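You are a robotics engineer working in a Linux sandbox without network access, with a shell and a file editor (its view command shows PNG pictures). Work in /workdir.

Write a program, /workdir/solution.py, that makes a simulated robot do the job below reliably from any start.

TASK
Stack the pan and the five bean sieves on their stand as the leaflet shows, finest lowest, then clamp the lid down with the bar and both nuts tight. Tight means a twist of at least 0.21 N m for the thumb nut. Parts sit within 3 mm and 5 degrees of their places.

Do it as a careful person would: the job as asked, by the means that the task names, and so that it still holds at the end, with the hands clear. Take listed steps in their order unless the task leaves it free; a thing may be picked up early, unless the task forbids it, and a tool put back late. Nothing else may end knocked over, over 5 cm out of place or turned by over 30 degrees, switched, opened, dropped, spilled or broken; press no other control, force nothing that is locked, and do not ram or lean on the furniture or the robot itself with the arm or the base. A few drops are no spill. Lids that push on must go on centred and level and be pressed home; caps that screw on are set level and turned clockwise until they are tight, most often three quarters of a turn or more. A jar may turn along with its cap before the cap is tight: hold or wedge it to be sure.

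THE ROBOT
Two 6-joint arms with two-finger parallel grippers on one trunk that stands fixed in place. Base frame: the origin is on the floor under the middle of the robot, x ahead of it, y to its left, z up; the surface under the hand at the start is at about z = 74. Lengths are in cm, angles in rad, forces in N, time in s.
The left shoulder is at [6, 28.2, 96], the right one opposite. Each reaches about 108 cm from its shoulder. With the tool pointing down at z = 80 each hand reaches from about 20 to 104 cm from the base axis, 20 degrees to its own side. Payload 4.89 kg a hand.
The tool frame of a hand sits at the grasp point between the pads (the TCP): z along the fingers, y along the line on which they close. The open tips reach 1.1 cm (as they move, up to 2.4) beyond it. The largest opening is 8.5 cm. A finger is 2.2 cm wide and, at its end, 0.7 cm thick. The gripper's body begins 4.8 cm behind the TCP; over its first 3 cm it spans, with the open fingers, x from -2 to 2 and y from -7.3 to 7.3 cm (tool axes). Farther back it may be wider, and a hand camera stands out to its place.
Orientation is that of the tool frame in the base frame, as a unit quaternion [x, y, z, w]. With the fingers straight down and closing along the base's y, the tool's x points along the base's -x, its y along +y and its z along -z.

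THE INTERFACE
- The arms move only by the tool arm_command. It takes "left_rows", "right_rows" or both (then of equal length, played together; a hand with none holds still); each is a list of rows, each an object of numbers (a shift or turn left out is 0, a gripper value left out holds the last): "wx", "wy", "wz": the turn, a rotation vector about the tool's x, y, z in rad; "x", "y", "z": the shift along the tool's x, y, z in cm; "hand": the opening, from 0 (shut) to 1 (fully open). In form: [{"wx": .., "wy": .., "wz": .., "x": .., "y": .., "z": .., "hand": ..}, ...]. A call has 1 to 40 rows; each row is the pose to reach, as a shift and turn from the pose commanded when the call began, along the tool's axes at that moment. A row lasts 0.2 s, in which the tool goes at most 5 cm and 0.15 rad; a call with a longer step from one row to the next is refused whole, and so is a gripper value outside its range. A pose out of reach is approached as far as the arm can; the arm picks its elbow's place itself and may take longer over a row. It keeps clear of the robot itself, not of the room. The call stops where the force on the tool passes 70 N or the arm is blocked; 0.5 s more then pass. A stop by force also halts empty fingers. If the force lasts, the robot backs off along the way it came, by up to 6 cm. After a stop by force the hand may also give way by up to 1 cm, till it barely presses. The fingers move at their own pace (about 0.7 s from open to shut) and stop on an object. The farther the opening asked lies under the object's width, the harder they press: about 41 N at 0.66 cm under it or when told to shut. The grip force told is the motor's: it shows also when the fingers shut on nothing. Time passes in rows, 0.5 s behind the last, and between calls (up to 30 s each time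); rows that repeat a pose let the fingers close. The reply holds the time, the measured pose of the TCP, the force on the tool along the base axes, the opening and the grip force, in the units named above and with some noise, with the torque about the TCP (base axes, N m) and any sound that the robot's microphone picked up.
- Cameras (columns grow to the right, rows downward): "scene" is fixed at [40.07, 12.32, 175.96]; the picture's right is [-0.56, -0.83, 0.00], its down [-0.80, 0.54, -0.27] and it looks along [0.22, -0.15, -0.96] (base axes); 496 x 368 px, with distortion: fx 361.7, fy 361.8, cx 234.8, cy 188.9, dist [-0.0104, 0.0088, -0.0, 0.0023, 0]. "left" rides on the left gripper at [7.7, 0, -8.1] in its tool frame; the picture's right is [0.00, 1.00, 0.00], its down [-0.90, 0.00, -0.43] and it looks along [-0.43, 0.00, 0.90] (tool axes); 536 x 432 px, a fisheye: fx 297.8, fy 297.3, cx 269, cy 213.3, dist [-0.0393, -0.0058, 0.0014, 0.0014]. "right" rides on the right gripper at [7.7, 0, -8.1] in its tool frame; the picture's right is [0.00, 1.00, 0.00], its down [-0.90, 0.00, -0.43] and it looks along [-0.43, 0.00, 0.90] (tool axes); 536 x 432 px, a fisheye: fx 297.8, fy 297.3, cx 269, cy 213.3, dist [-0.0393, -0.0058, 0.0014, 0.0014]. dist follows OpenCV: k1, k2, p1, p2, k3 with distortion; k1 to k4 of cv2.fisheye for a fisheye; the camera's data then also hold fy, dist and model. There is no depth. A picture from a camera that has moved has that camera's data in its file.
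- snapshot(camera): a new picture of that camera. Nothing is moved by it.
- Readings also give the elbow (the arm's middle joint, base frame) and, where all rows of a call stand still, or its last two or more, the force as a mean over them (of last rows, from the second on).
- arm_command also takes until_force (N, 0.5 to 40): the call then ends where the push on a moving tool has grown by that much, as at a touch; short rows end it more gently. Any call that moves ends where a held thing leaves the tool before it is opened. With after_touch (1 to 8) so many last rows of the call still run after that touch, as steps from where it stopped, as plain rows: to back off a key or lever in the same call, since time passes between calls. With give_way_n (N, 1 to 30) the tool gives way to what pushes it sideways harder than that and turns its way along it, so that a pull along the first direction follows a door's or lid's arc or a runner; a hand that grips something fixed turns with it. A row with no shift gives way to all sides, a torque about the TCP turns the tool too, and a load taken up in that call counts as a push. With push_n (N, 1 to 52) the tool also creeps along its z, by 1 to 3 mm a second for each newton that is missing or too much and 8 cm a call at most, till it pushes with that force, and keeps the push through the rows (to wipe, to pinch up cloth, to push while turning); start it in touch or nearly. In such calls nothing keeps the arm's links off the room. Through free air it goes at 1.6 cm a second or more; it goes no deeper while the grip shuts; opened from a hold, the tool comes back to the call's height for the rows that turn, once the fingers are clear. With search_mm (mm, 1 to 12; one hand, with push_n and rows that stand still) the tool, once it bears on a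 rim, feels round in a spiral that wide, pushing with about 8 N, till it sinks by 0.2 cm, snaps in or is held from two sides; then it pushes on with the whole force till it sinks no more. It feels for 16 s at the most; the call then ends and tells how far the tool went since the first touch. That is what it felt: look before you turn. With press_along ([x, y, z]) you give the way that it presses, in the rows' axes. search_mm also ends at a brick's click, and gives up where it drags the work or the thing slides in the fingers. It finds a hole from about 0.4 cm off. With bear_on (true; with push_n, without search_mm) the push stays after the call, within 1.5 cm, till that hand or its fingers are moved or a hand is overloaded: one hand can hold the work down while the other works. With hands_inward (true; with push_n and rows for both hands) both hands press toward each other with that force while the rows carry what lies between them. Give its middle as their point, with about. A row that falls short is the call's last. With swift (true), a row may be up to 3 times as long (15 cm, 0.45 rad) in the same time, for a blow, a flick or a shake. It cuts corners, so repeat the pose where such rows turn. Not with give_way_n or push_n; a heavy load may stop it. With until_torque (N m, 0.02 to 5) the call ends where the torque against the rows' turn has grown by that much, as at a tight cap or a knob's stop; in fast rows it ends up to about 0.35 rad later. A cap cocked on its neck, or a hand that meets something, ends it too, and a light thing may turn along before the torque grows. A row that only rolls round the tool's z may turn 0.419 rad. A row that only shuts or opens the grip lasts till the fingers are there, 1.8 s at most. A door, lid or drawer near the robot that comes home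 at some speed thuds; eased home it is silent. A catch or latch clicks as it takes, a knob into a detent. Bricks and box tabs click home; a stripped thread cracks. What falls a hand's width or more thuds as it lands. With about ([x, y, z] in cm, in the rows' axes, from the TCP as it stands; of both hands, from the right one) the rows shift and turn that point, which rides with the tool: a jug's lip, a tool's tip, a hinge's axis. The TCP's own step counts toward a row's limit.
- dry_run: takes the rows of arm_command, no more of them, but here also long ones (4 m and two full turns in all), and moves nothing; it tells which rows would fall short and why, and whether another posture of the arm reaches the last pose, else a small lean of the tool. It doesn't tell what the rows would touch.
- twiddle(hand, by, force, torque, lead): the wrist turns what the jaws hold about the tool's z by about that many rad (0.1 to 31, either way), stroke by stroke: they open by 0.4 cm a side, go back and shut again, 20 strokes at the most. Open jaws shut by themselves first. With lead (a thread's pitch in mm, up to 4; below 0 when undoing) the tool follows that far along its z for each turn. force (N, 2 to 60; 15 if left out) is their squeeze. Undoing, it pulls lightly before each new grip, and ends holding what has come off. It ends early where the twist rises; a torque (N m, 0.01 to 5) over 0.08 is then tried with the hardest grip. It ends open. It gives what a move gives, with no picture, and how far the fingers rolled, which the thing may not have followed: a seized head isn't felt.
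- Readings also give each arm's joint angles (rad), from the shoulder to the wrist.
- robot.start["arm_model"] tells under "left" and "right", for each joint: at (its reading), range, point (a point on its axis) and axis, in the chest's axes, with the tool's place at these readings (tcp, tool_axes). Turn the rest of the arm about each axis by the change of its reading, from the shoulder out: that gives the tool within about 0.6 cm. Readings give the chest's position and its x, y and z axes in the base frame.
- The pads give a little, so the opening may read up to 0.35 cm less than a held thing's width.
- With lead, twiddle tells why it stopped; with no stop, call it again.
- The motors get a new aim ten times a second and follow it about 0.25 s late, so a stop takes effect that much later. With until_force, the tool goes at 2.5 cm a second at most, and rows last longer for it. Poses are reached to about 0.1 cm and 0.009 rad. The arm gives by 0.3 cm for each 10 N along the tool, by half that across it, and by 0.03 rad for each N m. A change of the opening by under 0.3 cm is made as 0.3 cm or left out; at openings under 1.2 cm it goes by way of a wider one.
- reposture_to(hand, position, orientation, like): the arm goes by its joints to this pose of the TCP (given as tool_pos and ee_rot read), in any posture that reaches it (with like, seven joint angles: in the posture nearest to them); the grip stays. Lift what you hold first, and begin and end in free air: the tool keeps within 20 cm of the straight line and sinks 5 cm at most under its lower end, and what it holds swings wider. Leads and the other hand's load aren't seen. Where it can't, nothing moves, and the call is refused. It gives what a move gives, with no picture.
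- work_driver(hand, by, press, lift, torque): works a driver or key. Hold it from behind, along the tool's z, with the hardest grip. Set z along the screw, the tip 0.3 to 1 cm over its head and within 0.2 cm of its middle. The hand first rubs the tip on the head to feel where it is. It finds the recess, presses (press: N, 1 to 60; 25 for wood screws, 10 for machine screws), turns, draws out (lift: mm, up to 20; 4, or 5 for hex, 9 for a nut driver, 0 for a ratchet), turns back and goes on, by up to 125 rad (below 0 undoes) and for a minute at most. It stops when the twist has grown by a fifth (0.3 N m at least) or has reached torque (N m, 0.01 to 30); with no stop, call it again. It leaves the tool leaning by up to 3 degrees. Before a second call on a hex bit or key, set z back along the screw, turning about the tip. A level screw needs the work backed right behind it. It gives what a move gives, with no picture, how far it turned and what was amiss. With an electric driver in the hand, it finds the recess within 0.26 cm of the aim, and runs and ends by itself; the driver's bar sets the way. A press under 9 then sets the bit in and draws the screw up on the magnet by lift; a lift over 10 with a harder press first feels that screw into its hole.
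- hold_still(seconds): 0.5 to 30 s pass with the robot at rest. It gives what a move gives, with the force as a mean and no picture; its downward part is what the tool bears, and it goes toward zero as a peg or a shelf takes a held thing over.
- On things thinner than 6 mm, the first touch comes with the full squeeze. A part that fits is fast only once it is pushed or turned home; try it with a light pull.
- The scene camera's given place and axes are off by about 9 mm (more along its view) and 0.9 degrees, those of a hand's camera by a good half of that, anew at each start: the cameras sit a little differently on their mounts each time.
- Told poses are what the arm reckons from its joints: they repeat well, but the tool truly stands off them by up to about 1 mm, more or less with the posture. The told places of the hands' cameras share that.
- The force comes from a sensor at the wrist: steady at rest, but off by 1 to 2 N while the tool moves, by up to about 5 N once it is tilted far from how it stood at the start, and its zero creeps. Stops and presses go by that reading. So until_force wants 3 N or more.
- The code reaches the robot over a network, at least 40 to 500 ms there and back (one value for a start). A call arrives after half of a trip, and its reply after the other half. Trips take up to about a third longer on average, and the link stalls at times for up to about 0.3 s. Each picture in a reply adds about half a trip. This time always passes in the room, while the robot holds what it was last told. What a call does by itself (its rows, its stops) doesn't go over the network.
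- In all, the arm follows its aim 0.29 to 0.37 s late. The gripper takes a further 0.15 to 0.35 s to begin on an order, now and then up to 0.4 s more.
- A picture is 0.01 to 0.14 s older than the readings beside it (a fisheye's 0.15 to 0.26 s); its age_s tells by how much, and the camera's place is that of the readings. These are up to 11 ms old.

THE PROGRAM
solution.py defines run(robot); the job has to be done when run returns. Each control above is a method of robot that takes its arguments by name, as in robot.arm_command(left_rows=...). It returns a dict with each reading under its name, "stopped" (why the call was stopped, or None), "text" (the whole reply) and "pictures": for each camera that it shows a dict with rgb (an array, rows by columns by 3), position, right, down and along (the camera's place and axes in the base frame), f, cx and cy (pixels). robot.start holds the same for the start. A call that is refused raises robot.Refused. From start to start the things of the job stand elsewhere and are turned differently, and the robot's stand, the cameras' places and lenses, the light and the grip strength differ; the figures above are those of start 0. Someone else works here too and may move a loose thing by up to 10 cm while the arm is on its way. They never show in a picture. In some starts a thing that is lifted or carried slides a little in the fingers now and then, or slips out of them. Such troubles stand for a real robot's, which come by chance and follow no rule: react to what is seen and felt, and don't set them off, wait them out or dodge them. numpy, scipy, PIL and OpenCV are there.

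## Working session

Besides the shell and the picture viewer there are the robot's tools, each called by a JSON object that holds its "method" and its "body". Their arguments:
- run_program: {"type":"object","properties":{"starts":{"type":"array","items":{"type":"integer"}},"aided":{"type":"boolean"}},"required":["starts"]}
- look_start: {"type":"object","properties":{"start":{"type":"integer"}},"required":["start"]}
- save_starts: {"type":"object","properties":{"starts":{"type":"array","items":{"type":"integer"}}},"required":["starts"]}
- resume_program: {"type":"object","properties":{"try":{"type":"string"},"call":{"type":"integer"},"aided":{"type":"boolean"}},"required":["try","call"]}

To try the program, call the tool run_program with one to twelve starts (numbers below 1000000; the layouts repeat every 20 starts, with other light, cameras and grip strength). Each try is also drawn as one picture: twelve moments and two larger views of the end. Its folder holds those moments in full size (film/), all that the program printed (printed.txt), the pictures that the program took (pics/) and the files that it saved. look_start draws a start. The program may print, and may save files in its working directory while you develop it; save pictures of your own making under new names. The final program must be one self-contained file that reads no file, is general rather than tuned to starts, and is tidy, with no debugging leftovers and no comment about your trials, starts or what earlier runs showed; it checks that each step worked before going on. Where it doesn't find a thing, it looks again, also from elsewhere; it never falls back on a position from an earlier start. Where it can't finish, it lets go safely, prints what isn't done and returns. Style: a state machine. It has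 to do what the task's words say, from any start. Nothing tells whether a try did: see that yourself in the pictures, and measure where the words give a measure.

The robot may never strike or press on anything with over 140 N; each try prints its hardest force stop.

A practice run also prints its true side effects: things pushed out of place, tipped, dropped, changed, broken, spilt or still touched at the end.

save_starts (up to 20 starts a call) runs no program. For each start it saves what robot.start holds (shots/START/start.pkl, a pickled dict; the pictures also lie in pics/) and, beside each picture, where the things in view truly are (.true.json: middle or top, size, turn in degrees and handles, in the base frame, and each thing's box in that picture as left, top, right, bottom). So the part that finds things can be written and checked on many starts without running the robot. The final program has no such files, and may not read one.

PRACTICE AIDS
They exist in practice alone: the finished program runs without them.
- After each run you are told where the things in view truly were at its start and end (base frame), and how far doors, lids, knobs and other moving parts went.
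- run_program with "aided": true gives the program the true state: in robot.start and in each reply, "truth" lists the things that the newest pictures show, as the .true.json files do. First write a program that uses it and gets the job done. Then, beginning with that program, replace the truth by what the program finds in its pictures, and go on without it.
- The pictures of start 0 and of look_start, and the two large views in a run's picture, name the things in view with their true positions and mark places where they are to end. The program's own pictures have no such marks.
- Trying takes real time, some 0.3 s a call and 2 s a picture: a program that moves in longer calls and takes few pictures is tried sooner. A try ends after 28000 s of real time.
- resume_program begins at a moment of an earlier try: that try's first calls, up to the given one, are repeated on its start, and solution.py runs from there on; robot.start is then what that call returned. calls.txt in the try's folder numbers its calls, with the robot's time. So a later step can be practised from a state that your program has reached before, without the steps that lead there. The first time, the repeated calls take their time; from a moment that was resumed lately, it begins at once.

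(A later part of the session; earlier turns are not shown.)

{"method": "run_program", "body": {"starts": [22,23,24,25,26,28,30,33], "aided": true}}

```text
start 22: the program ran to its end; ended at 1994 s after 581 calls; force stops 0; side effects: none; picture: runs/013_start22/film.png
truly, at the start (base frame, cm): sieve stand middle [62.3, -2.8, 85.1], turned -90.0 degrees; silver catch pan middle [74.5, -22.9, 75.8], turned -91.0 degrees; blue sieve middle [63.4, 20.8, 75.8], turned -84.0 degrees; green sieve middle [79.3, -41.1, 75.8], turned -41.0 degrees; yellow sieve middle [79.7, 23.8, 75.8], turned -84.0 degrees; orange sieve middle [77.7, 10.2, 75.8], turned -95.0 degrees; red sieve middle [39.5, 10.5, 75.8], turned -35.0 degrees; sieve lid middle [77.4, -6.6, 75.7], turned 100.0 degrees; black clamp bar middle [43.3, -17.0, 74.6], turned -117.0 degrees; thumb nut middle [59.1, -22.0, 74.8], turned -109.0 degrees; thumb nut middle [52.2, -29.5, 74.8], turned -76.0 degrees; cork stopper middle [60.5, 35.0, 75.1], turned 90.0 degrees; cork stopper middle [67.3, 35.0, 75.1], turned 90.0 degrees; cork stopper middle [60.5, 41.8, 75.1], turned 90.0 degrees; cork stopper middle [67.3, 41.8, 75.1], turned 90.0 degrees; cork stopper middle [74.1, 35.0, 75.1], turned 90.0 degrees
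truly, at the end (base frame, cm): sieve stand middle [62.3, -2.8, 85.1], turned -91.0 degrees; silver catch pan middle [62.2, -2.8, 77.8], turned -61.0 degrees; blue sieve middle [62.2, -2.7, 80.6], turned -115.0 degrees; green sieve middle [62.3, -2.7, 83.4], turned 4.0 degrees; yellow sieve middle [62.3, -2.7, 86.2], turned -116.0 degrees; orange sieve middle [62.2, -2.7, 89.0], turned -171.0 degrees; red sieve middle [62.2, -2.7, 91.8], turned -36.0 degrees; sieve lid middle [62.2, -2.6, 94.5], turned 100.0 degrees; black clamp bar middle [62.2, -2.7, 94.7], turned -91.0 degrees; thumb nut middle [62.3, 4.8, 96.1], turned 131.0 degrees; thumb nut middle [62.2, -10.4, 96.1], turned 178.0 degrees; cork stopper middle [60.5, 41.8, 75.1], turned 90.0 degrees; cork stopper middle [60.5, 35.0, 75.1], turned 90.0 degrees; cork stopper middle [67.3, 41.8, 75.1], turned 90.0 degrees; cork stopper middle [67.3, 35.0, 75.1], turned 90.0 degrees
e grew by the amount asked; the commanded pose is now the measured one]
      twist aim 0.31 rise 0.10 roll -0.99 twist -0.32 zero -0.03 True [-0.8  0.5 -0.3] 2.87
      twist aim 0.31 rise 0.63 roll 0.38 twist 0.21 zero -0.03 False [-0.3  0.3 -0.3] 3.0
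   [566 t=1910.5 arm_command stopped: stopped in row 9 (right hand): the torque grew by the amount asked; the commanded pose is now the measured one]
      twist aim 0.31 rise 0.10 roll 0.58 twist -0.33 zero -0.03 True [-0.1  1.1 -0.6] 2.87
      twist aim 0.31 rise 0.64 roll 1.96 twist 0.21 zero -0.03 False [ 0.1  0.2 -0.5] 3.0
   [568 t=1923.6 arm_command stopped: stopped in row 9 (right hand): the torque grew by the amount asked; the commanded pose is now the measured one]
      twist aim 0.31 rise 0.10 roll 2.15 twist -0.31 zero -0.03 True [-0.8  0.6 -0.4] 2.87
      twist aim 0.31 rise 0.62 roll 2.83 twist 0.34 zero -0.03 False [ 2.5  0.7 -0.3] 2.97
   [572 t=1940.4 arm_command stopped: stopped in row 11 (right hand): the torque grew by the amount asked; the commanded pose is now the measured one]
      twist aim 0.28 rise 0.35 roll -2.54 twist -0.22 zero -0.01 True [-0.1  0.4 -0.6] 2.9
      twist aim 0.28 rise 0.50 roll -1.15 twist 0.17 zero -0.01 False [ 3.6  2.7 -0.4] 2.97
   [574 t=1954.0 arm_command stopped: stopped in row 8 (right hand): the torque grew by the amount asked; the commanded pose is now the measured one]
      twist aim 0.28 rise 0.11 roll -0.98 twist -0.30 zero -0.01 True [ 0.2  0.  -0.2] 2.87
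      twist aim 0.28 rise 0.58 roll 0.39 twist 0.20 zero -0.01 False [-0.3  0.5 -0.2] 3.0
   [576 t=1967.1 arm_command stopped: stopped in row 9 (right hand): the torque grew by the amount asked; the commanded pose is now the measured one]
      twist aim 0.28 rise 0.08 roll 0.58 twist -0.33 zero -0.01 True [-0.4  0.2 -0.7] 2.87
      twist aim 0.28 rise 0.61 roll 1.97 twist 0.18 zero -0.01 False [-0.3  0.3 -0.6] 3.0
   [578 t=1980.6 arm_command stopped: stopped in row 9 (right hand): the torque grew by the amount asked; the commanded pose is now the measured one]
      twist aim 0.28 rise 0.10 roll 2.15 twist -0.32 zero -0.01 True [-0.2  0.3 -0.4] 2.87
      twist aim 0.28 rise 0.60 roll 2.83 twist 0.33 zero -0.01 False [ 2.3  0.7 -0.6] 2.97
second nut: it does not come tight
== give_up second nut right t 1986.8 call 579
== finish second nut right t 1988.5 call 580
Not done: the first nut is not tight; the second nut is not tight.
robot time 1993.9 calls 581 real 6459 wall 22:52:08 cpu 28.4

start 23: the program ran to its end; ended at 1786 s after 587 calls; force stops 0; side effects: none; picture: runs/013_start23/film.png
truly, at the start (base frame, cm): sieve stand middle [64.8, -6.4, 85.1], turned -88.0 degrees; silver catch pan middle [77.5, -23.5, 75.8], turned 90.0 degrees; blue sieve middle [63.2, 24.9, 75.8], turned -155.0 degrees; green sieve middle [60.3, -39.4, 75.8], turned -105.0 degrees; yellow sieve middle [77.5, 20.0, 75.8], turned -90.0 degrees; orange sieve middle [78.5, 6.5, 75.8], turned -90.0 degrees; red sieve middle [58.7, 10.9, 75.8], turned -89.0 degrees; sieve lid middle [78.5, -9.5, 75.7], turned 90.0 degrees; black clamp bar middle [47.8, -5.6, 74.6], turned -53.0 degrees; thumb nut middle [59.6, -21.5, 74.8], turned -17.0 degrees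; thumb nut middle [64.6, -28.6, 74.8], turned -173.0 degrees; cork stopper middle [60.5, 35.0, 75.1], turned 90.0 degrees; cork stopper middle [67.3, 35.0, 75.1], turned 90.0 degrees; cork stopper middle [60.5, 41.8, 75.1], turned 90.0 degrees; cork stopper middle [74.1, 35.0, 75.1], turned 90.0 degrees; cork stopper middle [67.3, 41.8, 75.1], turned 90.0 degrees
truly, at the end (base frame, cm): sieve stand middle [64.7, -6.4, 85.1], turned -89.0 degrees; silver catch pan middle [64.8, -6.4, 77.8], turned 106.0 degrees; blue sieve middle [64.7, -6.4, 80.6], turned -154.0 degrees; green sieve middle [64.7, -6.4, 83.4], turned -59.0 degrees; yellow sieve middle [64.6, -6.3, 86.2], turned -119.0 degrees; orange sieve middle [64.6, -6.3, 89.0], turned -73.0 degrees; red sieve middle [64.6, -6.3, 91.8], turned -103.0 degrees; sieve lid middle [64.6, -6.3, 94.5], turned 91.0 degrees; black clamp bar middle [64.7, -6.3, 94.6], turned -88.0 degrees; thumb nut middle [64.6, 1.2, 95.9], turned -173.0 degrees; thumb nut middle [64.9, -14.0, 96.0], turned -55.0 degrees; cork stopper middle [60.5, 41.8, 75.1], turned 90.0 degrees; cork stopper middle [60.5, 35.0, 75.1], turned 90.0 degrees; cork stopper middle [67.3, 41.8, 75.1], turned 90.0 degrees; cork stopper middle [67.3, 35.0, 75.1], turned 90.0 degrees
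opped in row 5 (right hand): the torque grew by the amount asked; the commanded pose is now the measured one]
      twist aim 0.31 rise 0.33 roll -2.48 twist -0.02 zero 0.01 True [ 0.3 -0.9 -0.2] 2.93
   [573 t=1720.8 arm_command stopped: stopped in row 4 (right hand): the torque grew by the amount asked; the commanded pose is now the measured one]
      twist aim 0.31 rise 0.33 roll -2.48 twist -0.01 zero 0.01 True [ 0.1 -1.7 -0.7] 2.93
   [574 t=1722.4 arm_command stopped: stopped in row 5 (right hand): the torque grew by the amount asked; the commanded pose is now the measured one]
      twist aim 0.31 rise 0.32 roll -2.47 twist -0.02 zero 0.01 True [ 0.4 -0.9 -0.1] 2.95
   [575 t=1724.0 arm_command stopped: stopped in row 5 (right hand): the torque grew by the amount asked; the commanded pose is now the measured one]
      twist aim 0.31 rise 0.33 roll -2.47 twist -0.01 zero 0.01 True [ 0.1 -1.  -0.3] 2.95
   [578 t=1731.9 arm_command stopped: stopped in row 11 (right hand): the torque grew by the amount asked; the commanded pose is now the measured one]
      twist aim 0.28 rise 0.30 roll -2.53 twist -0.16 zero 0.01 True [ 0.3 -1.2 -0.3] 2.93
      twist aim 0.28 rise 0.44 roll -1.15 twist 0.15 zero 0.01 False [ 0.7 -1.3 -0.7] 2.95
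   [580 t=1745.2 arm_command stopped: stopped in row 9 (right hand): the torque grew by the amount asked; the commanded pose is now the measured one]
      twist aim 0.28 rise 0.13 roll -0.97 twist -0.22 zero 0.01 True [ 1.  -1.3 -0.9] 2.88
      twist aim 0.28 rise 0.50 roll 0.41 twist 0.15 zero 0.01 False [ 0.7 -2.6 -0.9] 3.0
   [582 t=1758.7 arm_command stopped: stopped in row 9 (right hand): the torque grew by the amount asked; the commanded pose is now the measured one]
      twist aim 0.28 rise 0.13 roll 0.60 twist -0.21 zero 0.01 True [-0.1 -1.5 -0.4] 2.93
      twist aim 0.28 rise 0.49 roll 1.99 twist 0.16 zero 0.01 False [ 0.4 -1.6 -1.1] 3.0
   [584 t=1772.1 arm_command stopped: stopped in row 9 (right hand): the torque grew by the amount asked; the commanded pose is now the measured one]
      twist aim 0.28 rise 0.12 roll 2.18 twist -0.20 zero 0.01 True [-0.2 -1.9 -0.5] 2.93
      twist aim 0.28 rise 0.48 roll 2.83 twist 0.32 zero 0.01 False [ 0.  -1.4 -0.6] 2.95
second nut: it does not come tight
== give_up second nut right t 1778.5 call 585
== finish second nut right t 1780.2 call 586
Not done: the first nut is not tight; the second nut is not tight.
robot time 1785.5 calls 587 real 7710 wall 23:13:00 cpu 28.9

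start 24: the program ran to its end; ended at 2250 s after 584 calls; force stops 0; side effects: none; picture: runs/013_start24/film.png
truly, at the start (base frame, cm): sieve stand middle [63.4, -0.5, 85.1], turned -97.0 degrees; silver catch pan middle [70.4, -24.1, 75.8], turned 98.0 degrees; blue sieve middle [63.9, 23.8, 75.8], turned -80.0 degrees; green sieve middle [73.4, -41.4, 75.8], turned 24.0 degrees; yellow sieve middle [77.3, 24.1, 75.8], turned 177.0 degrees; orange sieve middle [78.5, 6.5, 75.8], turned -90.0 degrees; red sieve middle [38.2, 11.2, 75.8], turned -153.0 degrees; sieve lid middle [78.5, -9.5, 75.7], turned 90.0 degrees; black clamp bar middle [42.5, -10.3, 74.6], turned 90.0 degrees; thumb nut middle [53.9, -31.0, 74.8], turned 43.0 degrees; thumb nut middle [60.3, -20.6, 74.8], turned 111.0 degrees; cork stopper middle [60.5, 35.0, 75.1], turned 90.0 degrees; cork stopper middle [67.3, 35.0, 75.1], turned 90.0 degrees; cork stopper middle [60.5, 41.8, 75.1], turned 90.0 degrees; cork stopper middle [67.3, 41.8, 75.1], turned 90.0 degrees; cork stopper middle [74.1, 35.0, 75.1], turned 90.0 degrees
truly, at the end (base frame, cm): sieve stand middle [63.4, -0.5, 85.1], turned -98.0 degrees; silver catch pan middle [63.3, -0.5, 77.8], turned 150.0 degrees; blue sieve middle [63.3, -0.4, 80.6], turned -118.0 degrees; green sieve middle [63.3, -0.4, 83.4], turned 61.0 degrees; yellow sieve middle [63.4, -0.4, 86.2], turned 141.0 degrees; orange sieve middle [63.4, -0.5, 89.0], turned -143.0 degrees; red sieve middle [63.4, -0.4, 91.8], turned -161.0 degrees; sieve lid middle [63.4, -0.5, 94.5], turned 98.0 degrees; black clamp bar middle [63.4, -0.4, 94.6], turned 83.0 degrees; thumb nut middle [64.4, 7.0, 95.9], turned -111.0 degrees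; thumb nut middle [62.4, -8.0, 96.0], turned -135.0 degrees; cork stopper middle [60.5, 41.8, 75.1], turned 90.0 degrees; cork stopper middle [60.5, 35.0, 75.1], turned 90.0 degrees; cork stopper middle [67.3, 41.8, 75.1], turned 90.0 degrees; cork stopper middle [67.3, 35.0, 75.1], turned 90.0 degrees
d): the torque grew by the amount asked; the commanded pose is now the measured one]
      twist aim 0.31 rise 0.15 roll -0.93 twist -0.19 zero 0.01 True [ 1.  -1.1 -1. ] 2.91
      twist aim 0.31 rise 0.50 roll 0.46 twist 0.15 zero 0.01 False [-0.6 -0.8 -0.5] 2.97
   [569 t=2167.6 arm_command stopped: stopped in row 9 (right hand): the torque grew by the amount asked; the commanded pose is now the measured one]
      twist aim 0.31 rise 0.16 roll 0.64 twist -0.21 zero 0.01 True [ 0.  -0.6 -0.6] 2.91
      twist aim 0.31 rise 0.52 roll 2.02 twist 0.15 zero 0.01 False [-0.4 -0.8 -0.8] 3.0
   [571 t=2181.1 arm_command stopped: stopped in row 9 (right hand): the torque grew by the amount asked; the commanded pose is now the measured one]
      twist aim 0.31 rise 0.16 roll 2.21 twist -0.23 zero 0.01 True [-0.4 -1.  -0.6] 2.91
      twist aim 0.31 rise 0.54 roll 2.83 twist 0.34 zero 0.01 False [-0.1 -1.  -0.7] 2.97
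   [575 t=2197.5 arm_command stopped: stopped in row 12 (right hand): the torque grew by the amount asked; the commanded pose is now the measured one]
      twist aim 0.28 rise 0.26 roll -2.51 twist -0.22 zero 0.00 True [-0.3 -0.6 -1.3] 2.91
      twist aim 0.28 rise 0.50 roll -1.12 twist 0.17 zero 0.00 False [-1.  -0.3 -1.1] 3.0
   [577 t=2210.9 arm_command stopped: stopped in row 9 (right hand): the torque grew by the amount asked; the commanded pose is now the measured one]
      twist aim 0.28 rise 0.11 roll -0.94 twist -0.24 zero 0.00 True [ 0.1 -1.3 -0.9] 2.88
      twist aim 0.28 rise 0.52 roll 0.45 twist 0.17 zero 0.00 False [-0.3 -0.4 -0.6] 3.0
   [579 t=2224.1 arm_command stopped: stopped in row 9 (right hand): the torque grew by the amount asked; the commanded pose is now the measured one]
      twist aim 0.28 rise 0.11 roll 0.63 twist -0.24 zero 0.00 True [-0.5 -0.7 -1.1] 2.88
      twist aim 0.28 rise 0.52 roll 2.02 twist 0.17 zero 0.00 False [-0.1 -0.7 -0.3] 3.0
   [581 t=2237.5 arm_command stopped: stopped in row 9 (right hand): the torque grew by the amount asked; the commanded pose is now the measured one]
      twist aim 0.28 rise 0.11 roll 2.21 twist -0.23 zero 0.00 True [-0.7 -0.8 -0.7] 2.91
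      twist aim 0.28 rise 0.51 roll 2.83 twist 0.36 zero 0.00 False [-0.3 -0.8 -0.5] 2.97
second nut: it does not come tight
== give_up second nut right t 2243.1 call 582
== finish second nut right t 2244.9 call 583
Not done: the first nut is not tight; the second nut is not tight.
robot time 2250.3 calls 584 real 9463 wall 23:43:03 cpu 29.5

start 25: the program ran to its end; ended at 1334 s after 609 calls; force stops 0; side effects: none; picture: runs/013_start25/film.png
truly, at the start (base frame, cm): sieve stand middle [69.5, -10.0, 85.1], turned -90.0 degrees; silver catch pan middle [79.4, -28.7, 75.8], turned 99.0 degrees; blue sieve middle [68.4, 18.5, 75.8], turned 90.0 degrees; green sieve middle [72.9, -46.4, 75.8], turned -156.0 degrees; yellow sieve middle [85.4, 20.6, 75.8], turned -10.0 degrees; orange sieve middle [83.5, 1.5, 75.8], turned -90.0 degrees; red sieve middle [61.0, 6.0, 75.8], turned -90.0 degrees; sieve lid middle [83.5, -14.5, 75.7], turned 90.0 degrees; black clamp bar middle [51.2, -8.6, 74.6], turned -147.0 degrees; thumb nut middle [54.8, -32.8, 74.8], turned -100.0 degrees; thumb nut middle [62.3, -27.5, 74.8], turned -24.0 degrees; cork stopper middle [65.5, 30.0, 75.1], turned 90.0 degrees; cork stopper middle [72.3, 30.0, 75.1], turned 90.0 degrees; cork stopper middle [65.5, 36.8, 75.1], turned 90.0 degrees; cork stopper middle [72.3, 36.8, 75.1], turned 90.0 degrees; cork stopper middle [79.1, 30.0, 75.1], turned 90.0 degrees
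truly, at the end (base frame, cm): sieve stand middle [69.5, -10.0, 85.1], turned -90.0 degrees; silver catch pan middle [69.5, -10.0, 77.8], turned 113.0 degrees; blue sieve middle [69.5, -10.0, 80.6], turned 88.0 degrees; green sieve middle [69.4, -10.1, 83.4], turned -81.0 degrees; yellow sieve middle [69.3, -10.0, 86.2], turned -36.0 degrees; orange sieve middle [69.3, -9.9, 89.0], turned -60.0 degrees; red sieve middle [69.3, -9.9, 91.8], turned -103.0 degrees; sieve lid middle [69.3, -9.8, 94.5], turned 90.0 degrees; black clamp bar middle [69.4, -9.9, 94.6], turned -90.0 degrees; thumb nut middle [69.5, -2.4, 95.9], turned 97.0 degrees; thumb nut middle [69.5, -17.6, 96.0], turned 84.0 degrees; cork stopper middle [65.5, 36.8, 75.1], turned 90.0 degrees; cork stopper middle [65.5, 30.0, 75.1], turned 90.0 degrees
wist aim 0.31 rise 0.32 roll -2.56 twist -0.01 zero 0.01 True [-0.4 -1.9  0.9] 2.93
   [596 t=1307.3 arm_command stopped: stopped in row 4 (right hand): the torque grew by the amount asked; the commanded pose is now the measured one]
      twist aim 0.31 rise 0.32 roll -2.55 twist -0.01 zero 0.01 True [-0.3 -0.7  1.2] 2.95
   [599 t=1313.9 arm_command stopped: stopped in row 9 (right hand): the torque grew by the amount asked; the commanded pose is now the measured one]
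      twist aim 0.28 rise 0.28 roll -2.61 twist -0.15 zero 0.00 True [-1.  -2.7  0.5] 2.93
   [600 t=1315.7 arm_command stopped: stopped in row 5 (right hand): the torque grew by the amount asked; the commanded pose is now the measured one]
      twist aim 0.28 rise 0.43 roll -2.57 twist 0.01 zero 0.00 True [-0.1 -0.8  1.7] 2.93
   [601 t=1317.2 arm_command stopped: stopped in row 5 (right hand): the torque grew by the amount asked; the commanded pose is now the measured one]
      twist aim 0.28 rise 0.27 roll -2.57 twist 0.01 zero 0.00 True [ 0.2 -1.3  1.5] 2.93
   [602 t=1318.8 arm_command stopped: stopped in row 4 (right hand): the torque grew by the amount asked; the commanded pose is now the measured one]
      twist aim 0.28 rise 0.27 roll -2.57 twist 0.01 zero 0.00 True [-1.  -1.1  0.6] 2.93
   [603 t=1320.4 arm_command stopped: stopped in row 4 (right hand): the torque grew by the amount asked; the commanded pose is now the measured one]
      twist aim 0.28 rise 0.27 roll -2.57 twist 0.01 zero 0.00 True [-0.2 -1.2  1.7] 2.93
   [604 t=1321.9 arm_command stopped: stopped in row 4 (right hand): the torque grew by the amount asked; the commanded pose is now the measured one]
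      twist aim 0.28 rise 0.27 roll -2.57 twist 0.01 zero 0.00 True [ 0.4 -0.9  1.3] 2.93
   [605 t=1323.5 arm_command stopped: stopped in row 4 (right hand): the torque grew by the amount asked; the commanded pose is now the measured one]
      twist aim 0.28 rise 0.27 roll -2.57 twist 0.00 zero 0.00 True [-0.1 -1.4  1.9] 2.93
   [606 t=1325.1 arm_command stopped: stopped in row 4 (right hand): the torque grew by the amount asked; the commanded pose is now the measured one]
      twist aim 0.28 rise 0.28 roll -2.56 twist 0.01 zero 0.00 True [-0.7 -0.9  1.5] 2.93
second nut: it does not come tight
== give_up second nut right t 1325.1 call 606
== finish second nut right t 1326.8 call 607
Not done: the first nut is not tight; the second nut is not tight.
robot time 1334.2 calls 609 real 5227 wall 22:32:25 cpu 27.2

start 26: the program ran to its end; ended at 1790 s after 587 calls; force stops 0; side effects: none; picture: runs/013_start26/film.png
truly, at the start (base frame, cm): sieve stand middle [69.5, -5.0, 85.1], turned -90.0 degrees; silver catch pan middle [83.1, -23.3, 75.8], turned 93.0 degrees; blue sieve middle [64.6, 25.0, 75.8], turned -90.0 degrees; green sieve middle [69.8, -31.2, 75.8], turned -172.0 degrees; yellow sieve middle [79.3, 23.1, 75.8], turned 174.0 degrees; orange sieve middle [83.1, 7.5, 75.8], turned -90.0 degrees; red sieve middle [63.9, 11.8, 75.8], turned -95.0 degrees; sieve lid middle [83.5, -9.5, 75.7], turned 90.0 degrees; black clamp bar middle [49.0, -2.9, 74.6], turned -13.0 degrees; thumb nut middle [59.6, -31.1, 74.8], turned 92.0 degrees; thumb nut middle [59.5, -38.9, 74.8], turned -150.0 degrees; cork stopper middle [65.5, 35.0, 75.1], turned 90.0 degrees; cork stopper middle [72.3, 35.0, 75.1], turned 90.0 degrees;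 cork stopper middle [65.5, 41.8, 75.1], turned 90.0 degrees; cork stopper middle [79.1, 35.0, 75.1], turned 90.0 degrees; cork stopper middle [72.3, 41.8, 75.1], turned 90.0 degrees
truly, at the end (base frame, cm): sieve stand middle [69.5, -5.0, 85.1], turned -90.0 degrees; silver catch pan middle [69.5, -5.0, 77.8], turned 127.0 degrees; blue sieve middle [69.5, -5.0, 80.6], turned -119.0 degrees; green sieve middle [69.5, -5.0, 83.4], turned -126.0 degrees; yellow sieve middle [69.5, -5.0, 86.2], turned 144.0 degrees; orange sieve middle [69.4, -4.9, 89.0], turned -76.0 degrees; red sieve middle [69.4, -5.0, 91.8], turned -109.0 degrees; sieve lid middle [69.4, -5.0, 94.5], turned 91.0 degrees; black clamp bar middle [69.5, -4.9, 94.6], turned 90.0 degrees; thumb nut middle [69.5, 2.6, 95.9], turned -65.0 degrees; thumb nut middle [69.5, -12.6, 96.0], turned -1.0 degrees; cork stopper middle [65.5, 41.8, 75.1], turned 90.0 degrees; cork stopper middle [65.5, 35.0, 75.1], turned 90.0 degrees
0.31 rise 0.37 roll -2.26 twist -0.11 zero 0.00 True [ 0.1 -0.7 -0.7] 2.95
   [574 t=1760.9 arm_command stopped: stopped in row 16 (right hand): the torque grew by the amount asked; the commanded pose is now the measured one]
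      twist aim 0.31 rise 0.42 roll -1.79 twist -0.03 zero 0.00 True [-0.1 -0.2 -0.4] 2.92
   [577 t=1766.7 arm_command stopped: stopped in row 4 (right hand): the torque grew by the amount asked; the commanded pose is now the measured one]
      twist aim 0.28 rise 0.29 roll -2.79 twist -0.06 zero 0.00 True [-0.1 -0.1 -0.8] 2.95
   [578 t=1768.3 arm_command stopped: stopped in row 5 (right hand): the torque grew by the amount asked; the commanded pose is now the measured one]
      twist aim 0.28 rise 0.34 roll -2.78 twist -0.06 zero 0.00 True [ 0.1 -0.4 -0.9] 2.95
   [579 t=1770.0 arm_command stopped: stopped in row 5 (right hand): the torque grew by the amount asked; the commanded pose is now the measured one]
      twist aim 0.28 rise 0.34 roll -2.78 twist -0.12 zero 0.00 True [-0.3 -0.5 -0.8] 2.95
   [580 t=1774.4 arm_command stopped: stopped in row 16 (right hand): the torque grew by the amount asked; the commanded pose is now the measured one]
      twist aim 0.28 rise 0.40 roll -2.32 twist -0.17 zero 0.00 True [-0.1 -0.6 -0.6] 2.92
   [581 t=1776.1 arm_command stopped: stopped in row 5 (right hand): the torque grew by the amount asked; the commanded pose is now the measured one]
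      twist aim 0.28 rise 0.45 roll -2.29 twist -0.04 zero 0.00 True [-0.1 -0.6 -1. ] 2.92
   [582 t=1777.7 arm_command stopped: stopped in row 5 (right hand): the torque grew by the amount asked; the commanded pose is now the measured one]
      twist aim 0.28 rise 0.32 roll -2.29 twist -0.06 zero 0.00 True [ 0.  -0.3 -0.3] 2.92
   [583 t=1779.3 arm_command stopped: stopped in row 5 (right hand): the torque grew by the amount asked; the commanded pose is now the measured one]
      twist aim 0.28 rise 0.34 roll -2.29 twist -0.04 zero 0.00 True [-0.4 -0.8 -0.3] 2.92
   [584 t=1780.9 arm_command stopped: stopped in row 5 (right hand): the torque grew by the amount asked; the commanded pose is now the measured one]
      twist aim 0.28 rise 0.32 roll -2.28 twist -0.05 zero 0.00 True [ 0.  -0.5 -0.6] 2.92
second nut: it does not come tight
== give_up second nut right t 1780.9 call 584
== finish second nut right t 1782.7 call 585
Not done: the first nut is not tight; the second nut is not tight.
robot time 1790.0 calls 587 real 7709 wall 23:12:59 cpu 28.1

start 28: the program ran to its end; ended at 1707 s after 587 calls; force stops 0; side effects: none; picture: runs/013_start28/film.png
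truly, at the start (base frame, cm): sieve stand middle [64.8, -20.5, 85.1], turned -90.0 degrees; silver catch pan middle [76.8, -40.7, 75.8], turned 90.0 degrees; blue sieve middle [64.3, 4.3, 75.8], turned -88.0 degrees; green sieve middle [72.3, -57.4, 75.8], turned 140.0 degrees; yellow sieve middle [80.3, 10.1, 75.8], turned 164.0 degrees; orange sieve middle [78.5, -8.5, 75.8], turned -90.0 degrees; red sieve middle [44.6, -5.0, 75.8], turned 116.0 degrees; sieve lid middle [78.5, -24.5, 75.7], turned 90.0 degrees; black clamp bar middle [45.1, -27.0, 74.6], turned -22.0 degrees; thumb nut middle [46.2, -42.2, 74.8], turned -127.0 degrees; thumb nut middle [65.0, -41.2, 74.8], turned -88.0 degrees; cork stopper middle [60.5, 20.0, 75.1], turned 90.0 degrees; cork stopper middle [67.3, 20.0, 75.1], turned 90.0 degrees; cork stopper middle [60.5, 26.8, 75.1], turned 90.0 degrees; cork stopper middle [74.1, 20.0, 75.1], turned 90.0 degrees; cork stopper middle [67.3, 26.8, 75.1], turned 90.0 degrees
truly, at the end (base frame, cm): sieve stand middle [64.8, -20.4, 85.1], turned -91.0 degrees; silver catch pan middle [64.9, -20.5, 77.8], turned 135.0 degrees; blue sieve middle [64.8, -20.5, 80.6], turned -88.0 degrees; green sieve middle [64.8, -20.5, 83.4], turned -144.0 degrees; yellow sieve middle [64.9, -20.5, 86.2], turned 149.0 degrees; orange sieve middle [64.9, -20.5, 89.0], turned -46.0 degrees; red sieve middle [64.8, -20.5, 91.8], turned 102.0 degrees; sieve lid middle [64.8, -20.5, 94.5], turned 90.0 degrees; black clamp bar middle [64.9, -20.6, 94.7], turned -90.0 degrees; thumb nut middle [64.8, -28.0, 96.1], turned 124.0 degrees; thumb nut middle [64.9, -12.8, 96.1], turned 147.0 degrees; oak display block middle [64.5, 50.2, 75.6], turned -90.0 degrees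; cork stopper middle [60.5, 26.8, 75.1], turned 90.0 degrees
ue grew by the amount asked; the commanded pose is now the measured one]
      twist aim 0.31 rise 0.12 roll -1.01 twist -0.35 zero 0.02 True [-0.5 -0.3  0.8] 2.88
      twist aim 0.31 rise 0.66 roll 0.37 twist -0.01 zero 0.02 False [ 3.1  0.6 -1.6] 2.97
   [572 t=1626.0 arm_command stopped: stopped in row 8 (right hand): the torque grew by the amount asked; the commanded pose is now the measured one]
      twist aim 0.31 rise 0.32 roll 0.56 twist -0.36 zero 0.02 True [-2.  -0.5  0.1] 2.88
      twist aim 0.31 rise 0.67 roll 1.95 twist 0.13 zero 0.02 False [ 0.  -0.5  3.2] 2.97
   [574 t=1639.7 arm_command stopped: stopped in row 9 (right hand): the torque grew by the amount asked; the commanded pose is now the measured one]
      twist aim 0.31 rise 0.18 roll 2.14 twist -0.35 zero 0.02 True [-0.7  0.   1.6] 2.88
      twist aim 0.31 rise 0.66 roll 2.83 twist 0.35 zero 0.02 False [-0.3 -0.6  0.5] 2.97
   [578 t=1655.2 arm_command stopped: stopped in row 9 (right hand): the torque grew by the amount asked; the commanded pose is now the measured one]
      twist aim 0.28 rise 0.25 roll -2.58 twist -0.35 zero -0.01 True [-0.5 -0.4  0.4] 2.88
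      twist aim 0.28 rise 0.63 roll -1.21 twist 0.24 zero -0.01 False [-0.4 -0.7  0.5] 2.99
   [580 t=1667.5 arm_command stopped: stopped in row 9 (right hand): the torque grew by the amount asked; the commanded pose is now the measured one]
      twist aim 0.28 rise 0.05 roll -1.01 twist -0.35 zero -0.01 True [ 0.  -0.3  0.8] 2.88
      twist aim 0.28 rise 0.63 roll 0.37 twist 0.24 zero -0.01 False [ 1.  -3.4  0.8] 2.97
   [582 t=1680.5 arm_command stopped: stopped in row 9 (right hand): the torque grew by the amount asked; the commanded pose is now the measured one]
      twist aim 0.28 rise 0.05 roll 0.56 twist -0.35 zero -0.01 True [-0.7 -1.7  1. ] 2.88
      twist aim 0.28 rise 0.63 roll 1.94 twist 0.23 zero -0.01 False [ 0.1 -0.9  0.5] 2.97
   [584 t=1693.2 arm_command stopped: stopped in row 9 (right hand): the torque grew by the amount asked; the commanded pose is now the measured one]
      twist aim 0.28 rise 0.05 roll 2.12 twist -0.40 zero -0.01 True [-0.6  0.2  0.9] 2.88
      twist aim 0.28 rise 0.68 roll 2.83 twist 0.36 zero -0.01 False [-0.3 -0.2  0.6] 2.97
second nut: it does not come tight
== give_up second nut right t 1699.8 call 585
== finish second nut right t 1701.3 call 586
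Not done: the first nut is not tight; the second nut is not tight.
robot time 1706.9 calls 587 real 5343 wall 22:33:33 cpu 27.0

start 30: the program ran to its end; ended at 1398 s after 606 calls; force stops 0; side effects: none; picture: runs/013_start30/film.png
truly, at the start (base frame, cm): sieve stand middle [60.6, -10.6, 85.1], turned 0.0 degrees; silver catch pan middle [72.6, -40.1, 75.8], turned 91.0 degrees; blue sieve middle [64.0, 6.6, 75.8], turned -101.0 degrees; green sieve middle [55.8, -42.8, 75.8], turned -65.0 degrees; yellow sieve middle [84.2, 14.4, 75.8], turned -89.0 degrees; orange sieve middle [77.9, -0.1, 75.8], turned -91.0 degrees; red sieve middle [42.5, 7.3, 75.8], turned 55.0 degrees; sieve lid middle [77.8, -18.3, 75.7], turned 84.0 degrees; black clamp bar middle [56.5, -27.2, 74.6], turned 179.0 degrees; thumb nut middle [43.7, -5.9, 74.8], turned -26.0 degrees; thumb nut middle [43.3, -13.6, 74.8], turned -59.0 degrees; cork stopper middle [60.5, 25.0, 75.1], turned 90.0 degrees; cork stopper middle [67.3, 25.0, 75.1], turned 90.0 degrees; cork stopper middle [60.5, 31.8, 75.1], turned 90.0 degrees; cork stopper middle [67.3, 31.8, 75.1], turned 90.0 degrees; cork stopper middle [74.1, 25.0, 75.1], turned 90.0 degrees
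truly, at the end (base frame, cm): sieve stand middle [60.6, -10.6, 85.1], turned 0.0 degrees; silver catch pan middle [60.6, -10.6, 77.8], turned 91.0 degrees; blue sieve middle [60.6, -10.7, 80.6], turned -132.0 degrees; green sieve middle [60.6, -10.6, 83.4], turned -34.0 degrees; yellow sieve middle [60.6, -10.6, 86.2], turned -104.0 degrees; orange sieve middle [60.6, -10.6, 89.0], turned -105.0 degrees; red sieve middle [60.6, -10.6, 91.8], turned 53.0 degrees; sieve lid middle [60.7, -10.5, 94.5], turned 102.0 degrees; black clamp bar middle [60.7, -10.5, 94.6], turned 180.0 degrees; thumb nut middle [53.0, -10.6, 96.0], turned 122.0 degrees; thumb nut middle [68.2, -10.7, 95.9], turned 110.0 degrees; cork stopper middle [60.5, 31.8, 75.1], turned 90.0 degrees; oak display block middle [64.5, 55.2, 75.6], turned -90.0 degrees; cork stopper middle [60.5, 25.0, 75.1], turned 90.0 degrees
0.31 rise 0.32 roll -2.36 twist -0.01 zero -0.01 True [ 0.3  0.  -1.7] 2.91
   [594 t=1371.3 arm_command stopped: stopped in row 4 (right hand): the torque grew by the amount asked; the commanded pose is now the measured one]
      twist aim 0.31 rise 0.32 roll -2.36 twist -0.03 zero -0.01 True [ 0.   0.2 -1.7] 2.91
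   [597 t=1377.6 arm_command stopped: stopped in row 4 (right hand): the torque grew by the amount asked; the commanded pose is now the measured one]
      twist aim 0.28 rise 0.25 roll -2.78 twist -0.18 zero 0.01 True [ 0.3  0.7 -2. ] 3.0
   [598 t=1381.6 arm_command stopped: stopped in row 14 (right hand): the torque grew by the amount asked; the commanded pose is now the measured one]
      twist aim 0.28 rise 0.46 roll -2.38 twist -0.03 zero 0.01 True [ 0.6  0.4 -1.8] 2.91
   [599 t=1383.2 arm_command stopped: stopped in row 4 (right hand): the torque grew by the amount asked; the commanded pose is now the measured one]
      twist aim 0.28 rise 0.31 roll -2.38 twist -0.02 zero 0.01 True [ 0.1  0.8 -1.4] 2.91
   [600 t=1384.7 arm_command stopped: stopped in row 5 (right hand): the torque grew by the amount asked; the commanded pose is now the measured one]
      twist aim 0.28 rise 0.30 roll -2.38 twist -0.02 zero 0.01 True [ 0.5  0.6 -2.2] 2.91
   [601 t=1386.2 arm_command stopped: stopped in row 5 (right hand): the torque grew by the amount asked; the commanded pose is now the measured one]
      twist aim 0.28 rise 0.30 roll -2.37 twist -0.03 zero 0.01 True [ 0.5  0.9 -1.5] 2.91
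   [602 t=1387.7 arm_command stopped: stopped in row 4 (right hand): the torque grew by the amount asked; the commanded pose is now the measured one]
      twist aim 0.28 rise 0.31 roll -2.37 twist -0.04 zero 0.01 True [ 0.6  0.7 -1.9] 2.91
   [603 t=1389.2 arm_command stopped: stopped in row 4 (right hand): the torque grew by the amount asked; the commanded pose is now the measured one]
      twist aim 0.28 rise 0.32 roll -2.37 twist -0.03 zero 0.01 True [ 0.3  0.3 -1.8] 2.91
   [604 t=1390.7 arm_command stopped: stopped in row 4 (right hand): the torque grew by the amount asked; the commanded pose is now the measured one]
      twist aim 0.28 rise 0.31 roll -2.36 twist -0.02 zero 0.01 True [ 0.2  0.5 -1.6] 2.91
second nut: it does not come tight
== give_up second nut right t 1390.7 call 604
== finish second nut right t 1392.4 call 605
Not done: the first nut is not tight; the second nut is not tight.
robot time 1398.1 calls 606 real 5291 wall 22:33:33 cpu 27.9

start 33: the program ran to its end; ended at 1444 s after 549 calls; force stops 0; side effects: none; picture: runs/013_start33/film.png
truly, at the start (base frame, cm): sieve stand middle [63.1, -4.2, 85.1], turned -91.0 degrees; silver catch pan middle [75.5, -23.4, 75.8], turned 5.0 degrees; blue sieve middle [63.3, 14.7, 75.8], turned -175.0 degrees; green sieve middle [71.7, -42.9, 75.8], turned 60.0 degrees; yellow sieve middle [84.1, 29.3, 75.8], turned -105.0 degrees; orange sieve middle [77.1, 4.2, 75.8], turned -90.0 degrees; red sieve middle [44.8, 15.0, 75.8], turned 86.0 degrees; sieve lid middle [78.5, -8.3, 75.7], turned 90.0 degrees; black clamp bar middle [52.0, -29.0, 74.6], turned 72.0 degrees; thumb nut middle [47.0, -4.6, 74.8], turned -48.0 degrees; thumb nut middle [46.2, 5.9, 74.8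], turned 84.0 degrees; cork stopper middle [60.5, 35.0, 75.1], turned 90.0 degrees; cork stopper middle [60.5, 41.8, 75.1], turned 90.0 degrees; cork stopper middle [67.3, 35.0, 75.1], turned 90.0 degrees; cork stopper middle [67.3, 41.8, 75.1], turned 90.0 degrees; cork stopper middle [74.1, 35.0, 75.1], turned 90.0 degrees
truly, at the end (base frame, cm): sieve stand middle [63.1, -4.2, 85.1], turned -91.0 degrees; silver catch pan middle [63.1, -4.3, 77.8], turned 35.0 degrees; blue sieve middle [63.2, -4.3, 80.6], turned -176.0 degrees; green sieve middle [63.1, -4.2, 83.4], turned 105.0 degrees; yellow sieve middle [63.1, -4.2, 86.2], turned -135.0 degrees; orange sieve middle [63.0, -4.2, 89.0], turned -137.0 degrees; red sieve middle [63.0, -4.2, 91.8], turned 72.0 degrees; sieve lid middle [63.1, -4.2, 94.5], turned 90.0 degrees; black clamp bar middle [63.1, -4.2, 94.6], turned 89.0 degrees; thumb nut middle [63.0, -11.8, 96.0], turned 47.0 degrees; thumb nut middle [63.3, 3.4, 95.9], turned -95.0 degrees; cork stopper middle [60.5, 41.8, 75.1], turned 90.0 degrees; cork stopper middle [60.5, 35.0, 75.1], turned 90.0 degrees; cork stopper middle [67.3, 41.8, 75.1], turned 90.0 degrees; cork stopper middle [67.3, 35.0, 75.1], turned 90.0 degrees
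   [536 t=1409.1 arm_command stopped: stopped in row 16 (left hand): the torque grew by the amount asked; the commanded pose is now the measured one]
      twist aim 0.31 rise 0.33 roll -2.12 twist -0.11 zero 0.00 True [-0.8  1.   0.6] 2.91
      twist aim 0.31 rise 0.42 roll -0.73 twist 0.11 zero 0.00 False [-1.3  1.   0.4] 2.97
   [540 t=1426.9 arm_command stopped: stopped in row 8 (left hand): the torque grew by the amount asked; the commanded pose is now the measured one]
      twist aim 0.28 rise 0.33 roll -2.63 twist -0.05 zero 0.00 True [0.1 1.4 0.8] 2.91
   [541 t=1428.4 arm_command stopped: stopped in row 5 (left hand): the torque grew by the amount asked; the commanded pose is now the measured one]
      twist aim 0.28 rise 0.33 roll -2.63 twist -0.03 zero 0.00 True [-0.7  1.5  0.5] 2.91
   [542 t=1429.8 arm_command stopped: stopped in row 4 (left hand): the torque grew by the amount asked; the commanded pose is now the measured one]
      twist aim 0.28 rise 0.31 roll -2.62 twist -0.03 zero 0.00 True [-0.9  1.3  1.1] 2.91
   [543 t=1431.2 arm_command stopped: stopped in row 4 (left hand): the torque grew by the amount asked; the commanded pose is now the measured one]
      twist aim 0.28 rise 0.31 roll -2.61 twist -0.01 zero 0.00 True [-0.7  1.3  0.6] 2.91
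   [544 t=1432.7 arm_command stopped: stopped in row 5 (left hand): the torque grew by the amount asked; the commanded pose is now the measured one]
      twist aim 0.28 rise 0.29 roll -2.60 twist 0.00 zero 0.00 True [-0.7  1.6  0.6] 2.91
   [545 t=1434.1 arm_command stopped: stopped in row 5 (left hand): the torque grew by the amount asked; the commanded pose is now the measured one]
      twist aim 0.28 rise 0.28 roll -2.59 twist -0.04 zero 0.00 True [-0.9  1.1  0.7] 2.97
   [546 t=1435.6 arm_command stopped: stopped in row 5 (left hand): the torque grew by the amount asked; the commanded pose is now the measured one]
      twist aim 0.28 rise 0.32 roll -2.58 twist -0.02 zero 0.00 True [-1.1  0.8  0.5] 2.97
   [547 t=1437.0 arm_command stopped: stopped in row 5 (left hand): the torque grew by the amount asked; the commanded pose is now the measured one]
      twist aim 0.28 rise 0.30 roll -2.57 twist -0.06 zero 0.00 True [-0.4  1.5  0.7] 2.97
second nut: it does not come tight
== give_up second nut left t 1437.0 call 547
== finish second nut left t 1438.7 call 548
Not done: the first nut is not tight; the second nut is not tight.
robot time 1443.5 calls 549 real 6227 wall 22:49:03 cpu 28.3
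```

```bash
cd /workdir && for r in 22 23 24 25 26 28 30 33; do echo "--- $r"; grep -v "^   \[\|^      \|^==" runs/013_start$r/printed.txt | grep -v "does not come tight\|Not done\|robot time" | cut -c1-150; grep "LOOSE" runs/013_start$r/printed.txt | cut -c1-170; grep "touched" runs/013_start$r/printed.txt | awk '{printf "%s ", $4}'; echo; grep -m1 "== tighten" runs/013_start$r/printed.txt; grep -m5 "twist aim" runs/013_start$r/printed.txt | cut -c1-100; done
```

```text
--- 22
0.01 0.01 0.02 0.03 -0.01 0.06 0.01 0.07 0.05 0.05 
== tighten second nut right t 595.0 call 274
      twist aim 0.36 rise 0.33 roll -2.49 twist -0.22 zero -0.01 True [-0.5 -0.7 -0.4] 2.9
      twist aim 0.36 rise 0.58 roll -1.11 twist 0.20 zero -0.01 False [-0.9 -0.5  0. ] 3.0
      twist aim 0.36 rise 0.16 roll -0.88 twist -0.29 zero -0.01 True [-1.  -0.3 -0.4] 2.9
      twist aim 0.36 rise 0.65 roll 0.49 twist 0.22 zero -0.01 False [ 0.2 -0.4  0.1] 3.0
      twist aim 0.36 rise 0.14 roll 0.71 twist -0.29 zero -0.01 True [-0.3 -0.2 -0.4] 2.9
--- 23
-0.04 0.03 0.04 0.01 0.00 0.04 0.03 0.01 0.02 0.38 0.06 
== tighten second nut right t 583.2 call 280
      twist aim 0.36 rise 0.37 roll -1.40 twist 0.03 zero 0.01 False [-0.3 -0.8  0.2] 2.93
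      twist aim 0.36 rise 0.33 roll -0.00 twist 0.08 zero 0.01 False [-0.4 -0.8  0.2] 2.93
      twist aim 0.36 rise 0.28 roll 0.80 twist -0.01 zero 0.01 True [-1.  -1.2  0.3] 2.93
      twist aim 0.36 rise 0.37 roll 0.95 twist -0.07 zero 0.01 True [-0.4 -1.1  0.3] 2.93
      twist aim 0.36 rise 0.43 roll 1.20 twist -0.19 zero 0.01 True [ 0.1 -0.4  0.4] 2.93
--- 24
0.00 0.01 0.01 0.00 0.02 0.02 -0.00 0.04 0.02 0.05 
== tighten second nut right t 593.1 call 274
      twist aim 0.36 rise 0.36 roll -1.39 twist 0.03 zero 0.01 False [-2.5 -3.7 -0.6] 2.97
      twist aim 0.36 rise 0.33 roll 0.00 twist 0.14 zero 0.01 False [-4.3 -1.8 -0.8] 2.97
      twist aim 0.36 rise 0.22 roll 1.02 twist -0.12 zero 0.01 True [-0.6 -1.1 -0.7] 2.91
      twist aim 0.36 rise 0.48 roll 2.40 twist 0.17 zero 0.01 False [ 0.1 -0.4 -0.7] 3.0
      twist aim 0.36 rise 0.19 roll 2.62 twist -0.18 zero 0.01 True [-0.6 -0.1 -1. ] 2.91
--- 25
yellow: the left arm stopped: stopped in row 3 (left hand): the held thing left the tool; the commanded pose is now the measured one
      in hand blue (0.02 -4.90 3.77 t 0.1 -0.1 y -90.2) 0.68 | loose (-0.06 -5.14 4.11 t 0.3 0.0 y -90.2) 0.95 LOOSE
      in hand red (0.05 4.90 3.84 t 0.3 -0.2 y 105.0) 0.49 | loose (-0.02 5.18 4.30 t 0.2 0.2 y 105.0) 0.96 LOOSE
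0.03 0.40 0.01 0.01 -0.01 0.04 0.02 0.02 0.04 0.38 0.38 0.05 
== tighten second nut right t 615.7 call 305
      twist aim 0.36 rise 0.37 roll -1.40 twist 0.04 zero 0.00 False [-4.  -5.   1.6] 2.88
      twist aim 0.36 rise 0.32 roll 0.00 twist 0.09 zero 0.00 False [-2.6 -5.2  1.6] 2.88
      twist aim 0.36 rise 0.27 roll 1.10 twist -0.08 zero 0.00 True [-1.4 -1.4  1.5] 2.93
      twist aim 0.36 rise 0.44 roll 1.49 twist -0.05 zero 0.00 True [-0.5 -0.3  0.4] 2.93
      twist aim 0.36 rise 0.41 roll 2.76 twist 0.00 zero 0.00 True [ 0.1 -1.   1.4] 2.93
--- 26
      in hand pan (0.01 -4.72 3.78 t 0.1 0.2 y -120.2) 0.58 | loose (-0.07 -4.99 4.39 t -0.1 -0.4 y -120.2) 0.93 LOOSE
0.06 0.01 -0.01 0.02 -0.00 -0.01 0.03 0.02 0.37 0.02 0.03 
== tighten second nut right t 586.4 call 281
      twist aim 0.36 rise 0.37 roll -1.39 twist 0.02 zero 0.02 False [-0.1  0.  -0.3] 2.92
      twist aim 0.36 rise 0.34 roll 0.01 twist 0.05 zero 0.02 False [-0.5 -0.4 -1.9] 2.92
      twist aim 0.36 rise 0.31 roll 1.09 twist -0.13 zero 0.02 True [-1.4 -0.4  0. ] 2.92
      twist aim 0.36 rise 0.49 roll 2.47 twist 0.13 zero 0.02 False [ 0.  -0.3  0.1] 2.95
      twist aim 0.36 rise 0.23 roll 2.63 twist -0.20 zero 0.02 True [-0.5  0.5 -0.6] 2.92
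--- 28
0.04 0.01 0.00 -0.00 0.04 0.02 0.01 0.13 0.36 0.04 0.04 
== tighten second nut right t 523.5 call 278
      twist aim 0.36 rise 0.47 roll -2.54 twist -0.21 zero 0.02 True [-0.3  0.1  0.1] 2.92
      twist aim 0.36 rise 0.57 roll -1.16 twist 0.27 zero 0.02 False [-0.1  0.3  1.4] 2.99
      twist aim 0.36 rise 0.09 roll -0.92 twist -0.34 zero 0.02 True [ 0.4 -0.3 -0.7] 2.88
      twist aim 0.36 rise 0.70 roll 0.46 twist 0.05 zero 0.02 False [-0.8 -0.2 -2. ] 2.99
      twist aim 0.36 rise 0.31 roll 0.72 twist -0.20 zero 0.02 True [-2.2 -0.3  0.2] 2.92
--- 30
pan: the fingers did not close on it
red: the left arm stopped: stopped in row 12 (left hand): the held thing left the tool; the commanded pose is now the measured one
      in hand red (-0.06 -4.71 3.83 t 0.0 -0.0 y 179.7) 0.67 | loose (-0.13 -4.91 4.11 t 0.5 -0.2 y 179.7) 0.92 LOOSE
0.01 -0.00 -0.03 0.06 0.03 0.04 0.02 0.00 0.04 0.02 
== tighten second nut right t 592.6 call 300
      twist aim 0.36 rise 0.31 roll -1.39 twist 0.06 zero -0.02 False [ 2.2  3.6 -1.2] 2.88
      twist aim 0.36 rise 0.30 roll 0.00 twist 0.16 zero -0.02 False [ 3.1  1.7 -0.7] 2.88
      twist aim 0.36 rise 0.20 roll 0.90 twist -0.05 zero -0.02 True [ 1.7  0.7 -1. ] 2.91
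      twist aim 0.36 rise 0.41 roll 1.36 twist -0.12 zero -0.02 True [-0.1 -0.4 -1.3] 2.91
      twist aim 0.36 rise 0.48 roll 1.59 twist -0.08 zero -0.02 True [ 0.8  0.1 -1.2] 2.91
--- 33
second nut: the right arm stopped: stopped in row 5 (right hand): the held thing left the tool; the commanded pose is now the measured one
      in hand bar (-0.01 0.00 2.59 t -0.1 0.1 y -179.9) 0.75 | loose (0.01 0.00 2.79 t 0.4 -0.8 y 179.9) 0.96 LOOSE
0.05 0.03 -0.04 -0.00 -0.01 0.02 0.05 0.07 0.03 0.01 
== tighten second nut left t 540.3 call 290
      twist aim 0.36 rise 0.34 roll -1.40 twist 0.04 zero 0.02 False [-3.1  3.8 -0.6] 2.97
      twist aim 0.36 rise 0.32 roll -0.00 twist 0.10 zero 0.02 False [-0.4  4.8 -0.5] 2.91
      twist aim 0.36 rise 0.26 roll 1.39 twist 0.02 zero 0.02 True [-1.2  0.6 -0.6] 2.91
      twist aim 0.36 rise 0.34 roll 1.46 twist -0.03 zero 0.02 True [-0.8  0.4 -0.4] 2.91
      twist aim 0.36 rise 0.39 roll 1.52 twist -0.07 zero 0.02 True [-0.6  0.7 -0.3] 2.91
```

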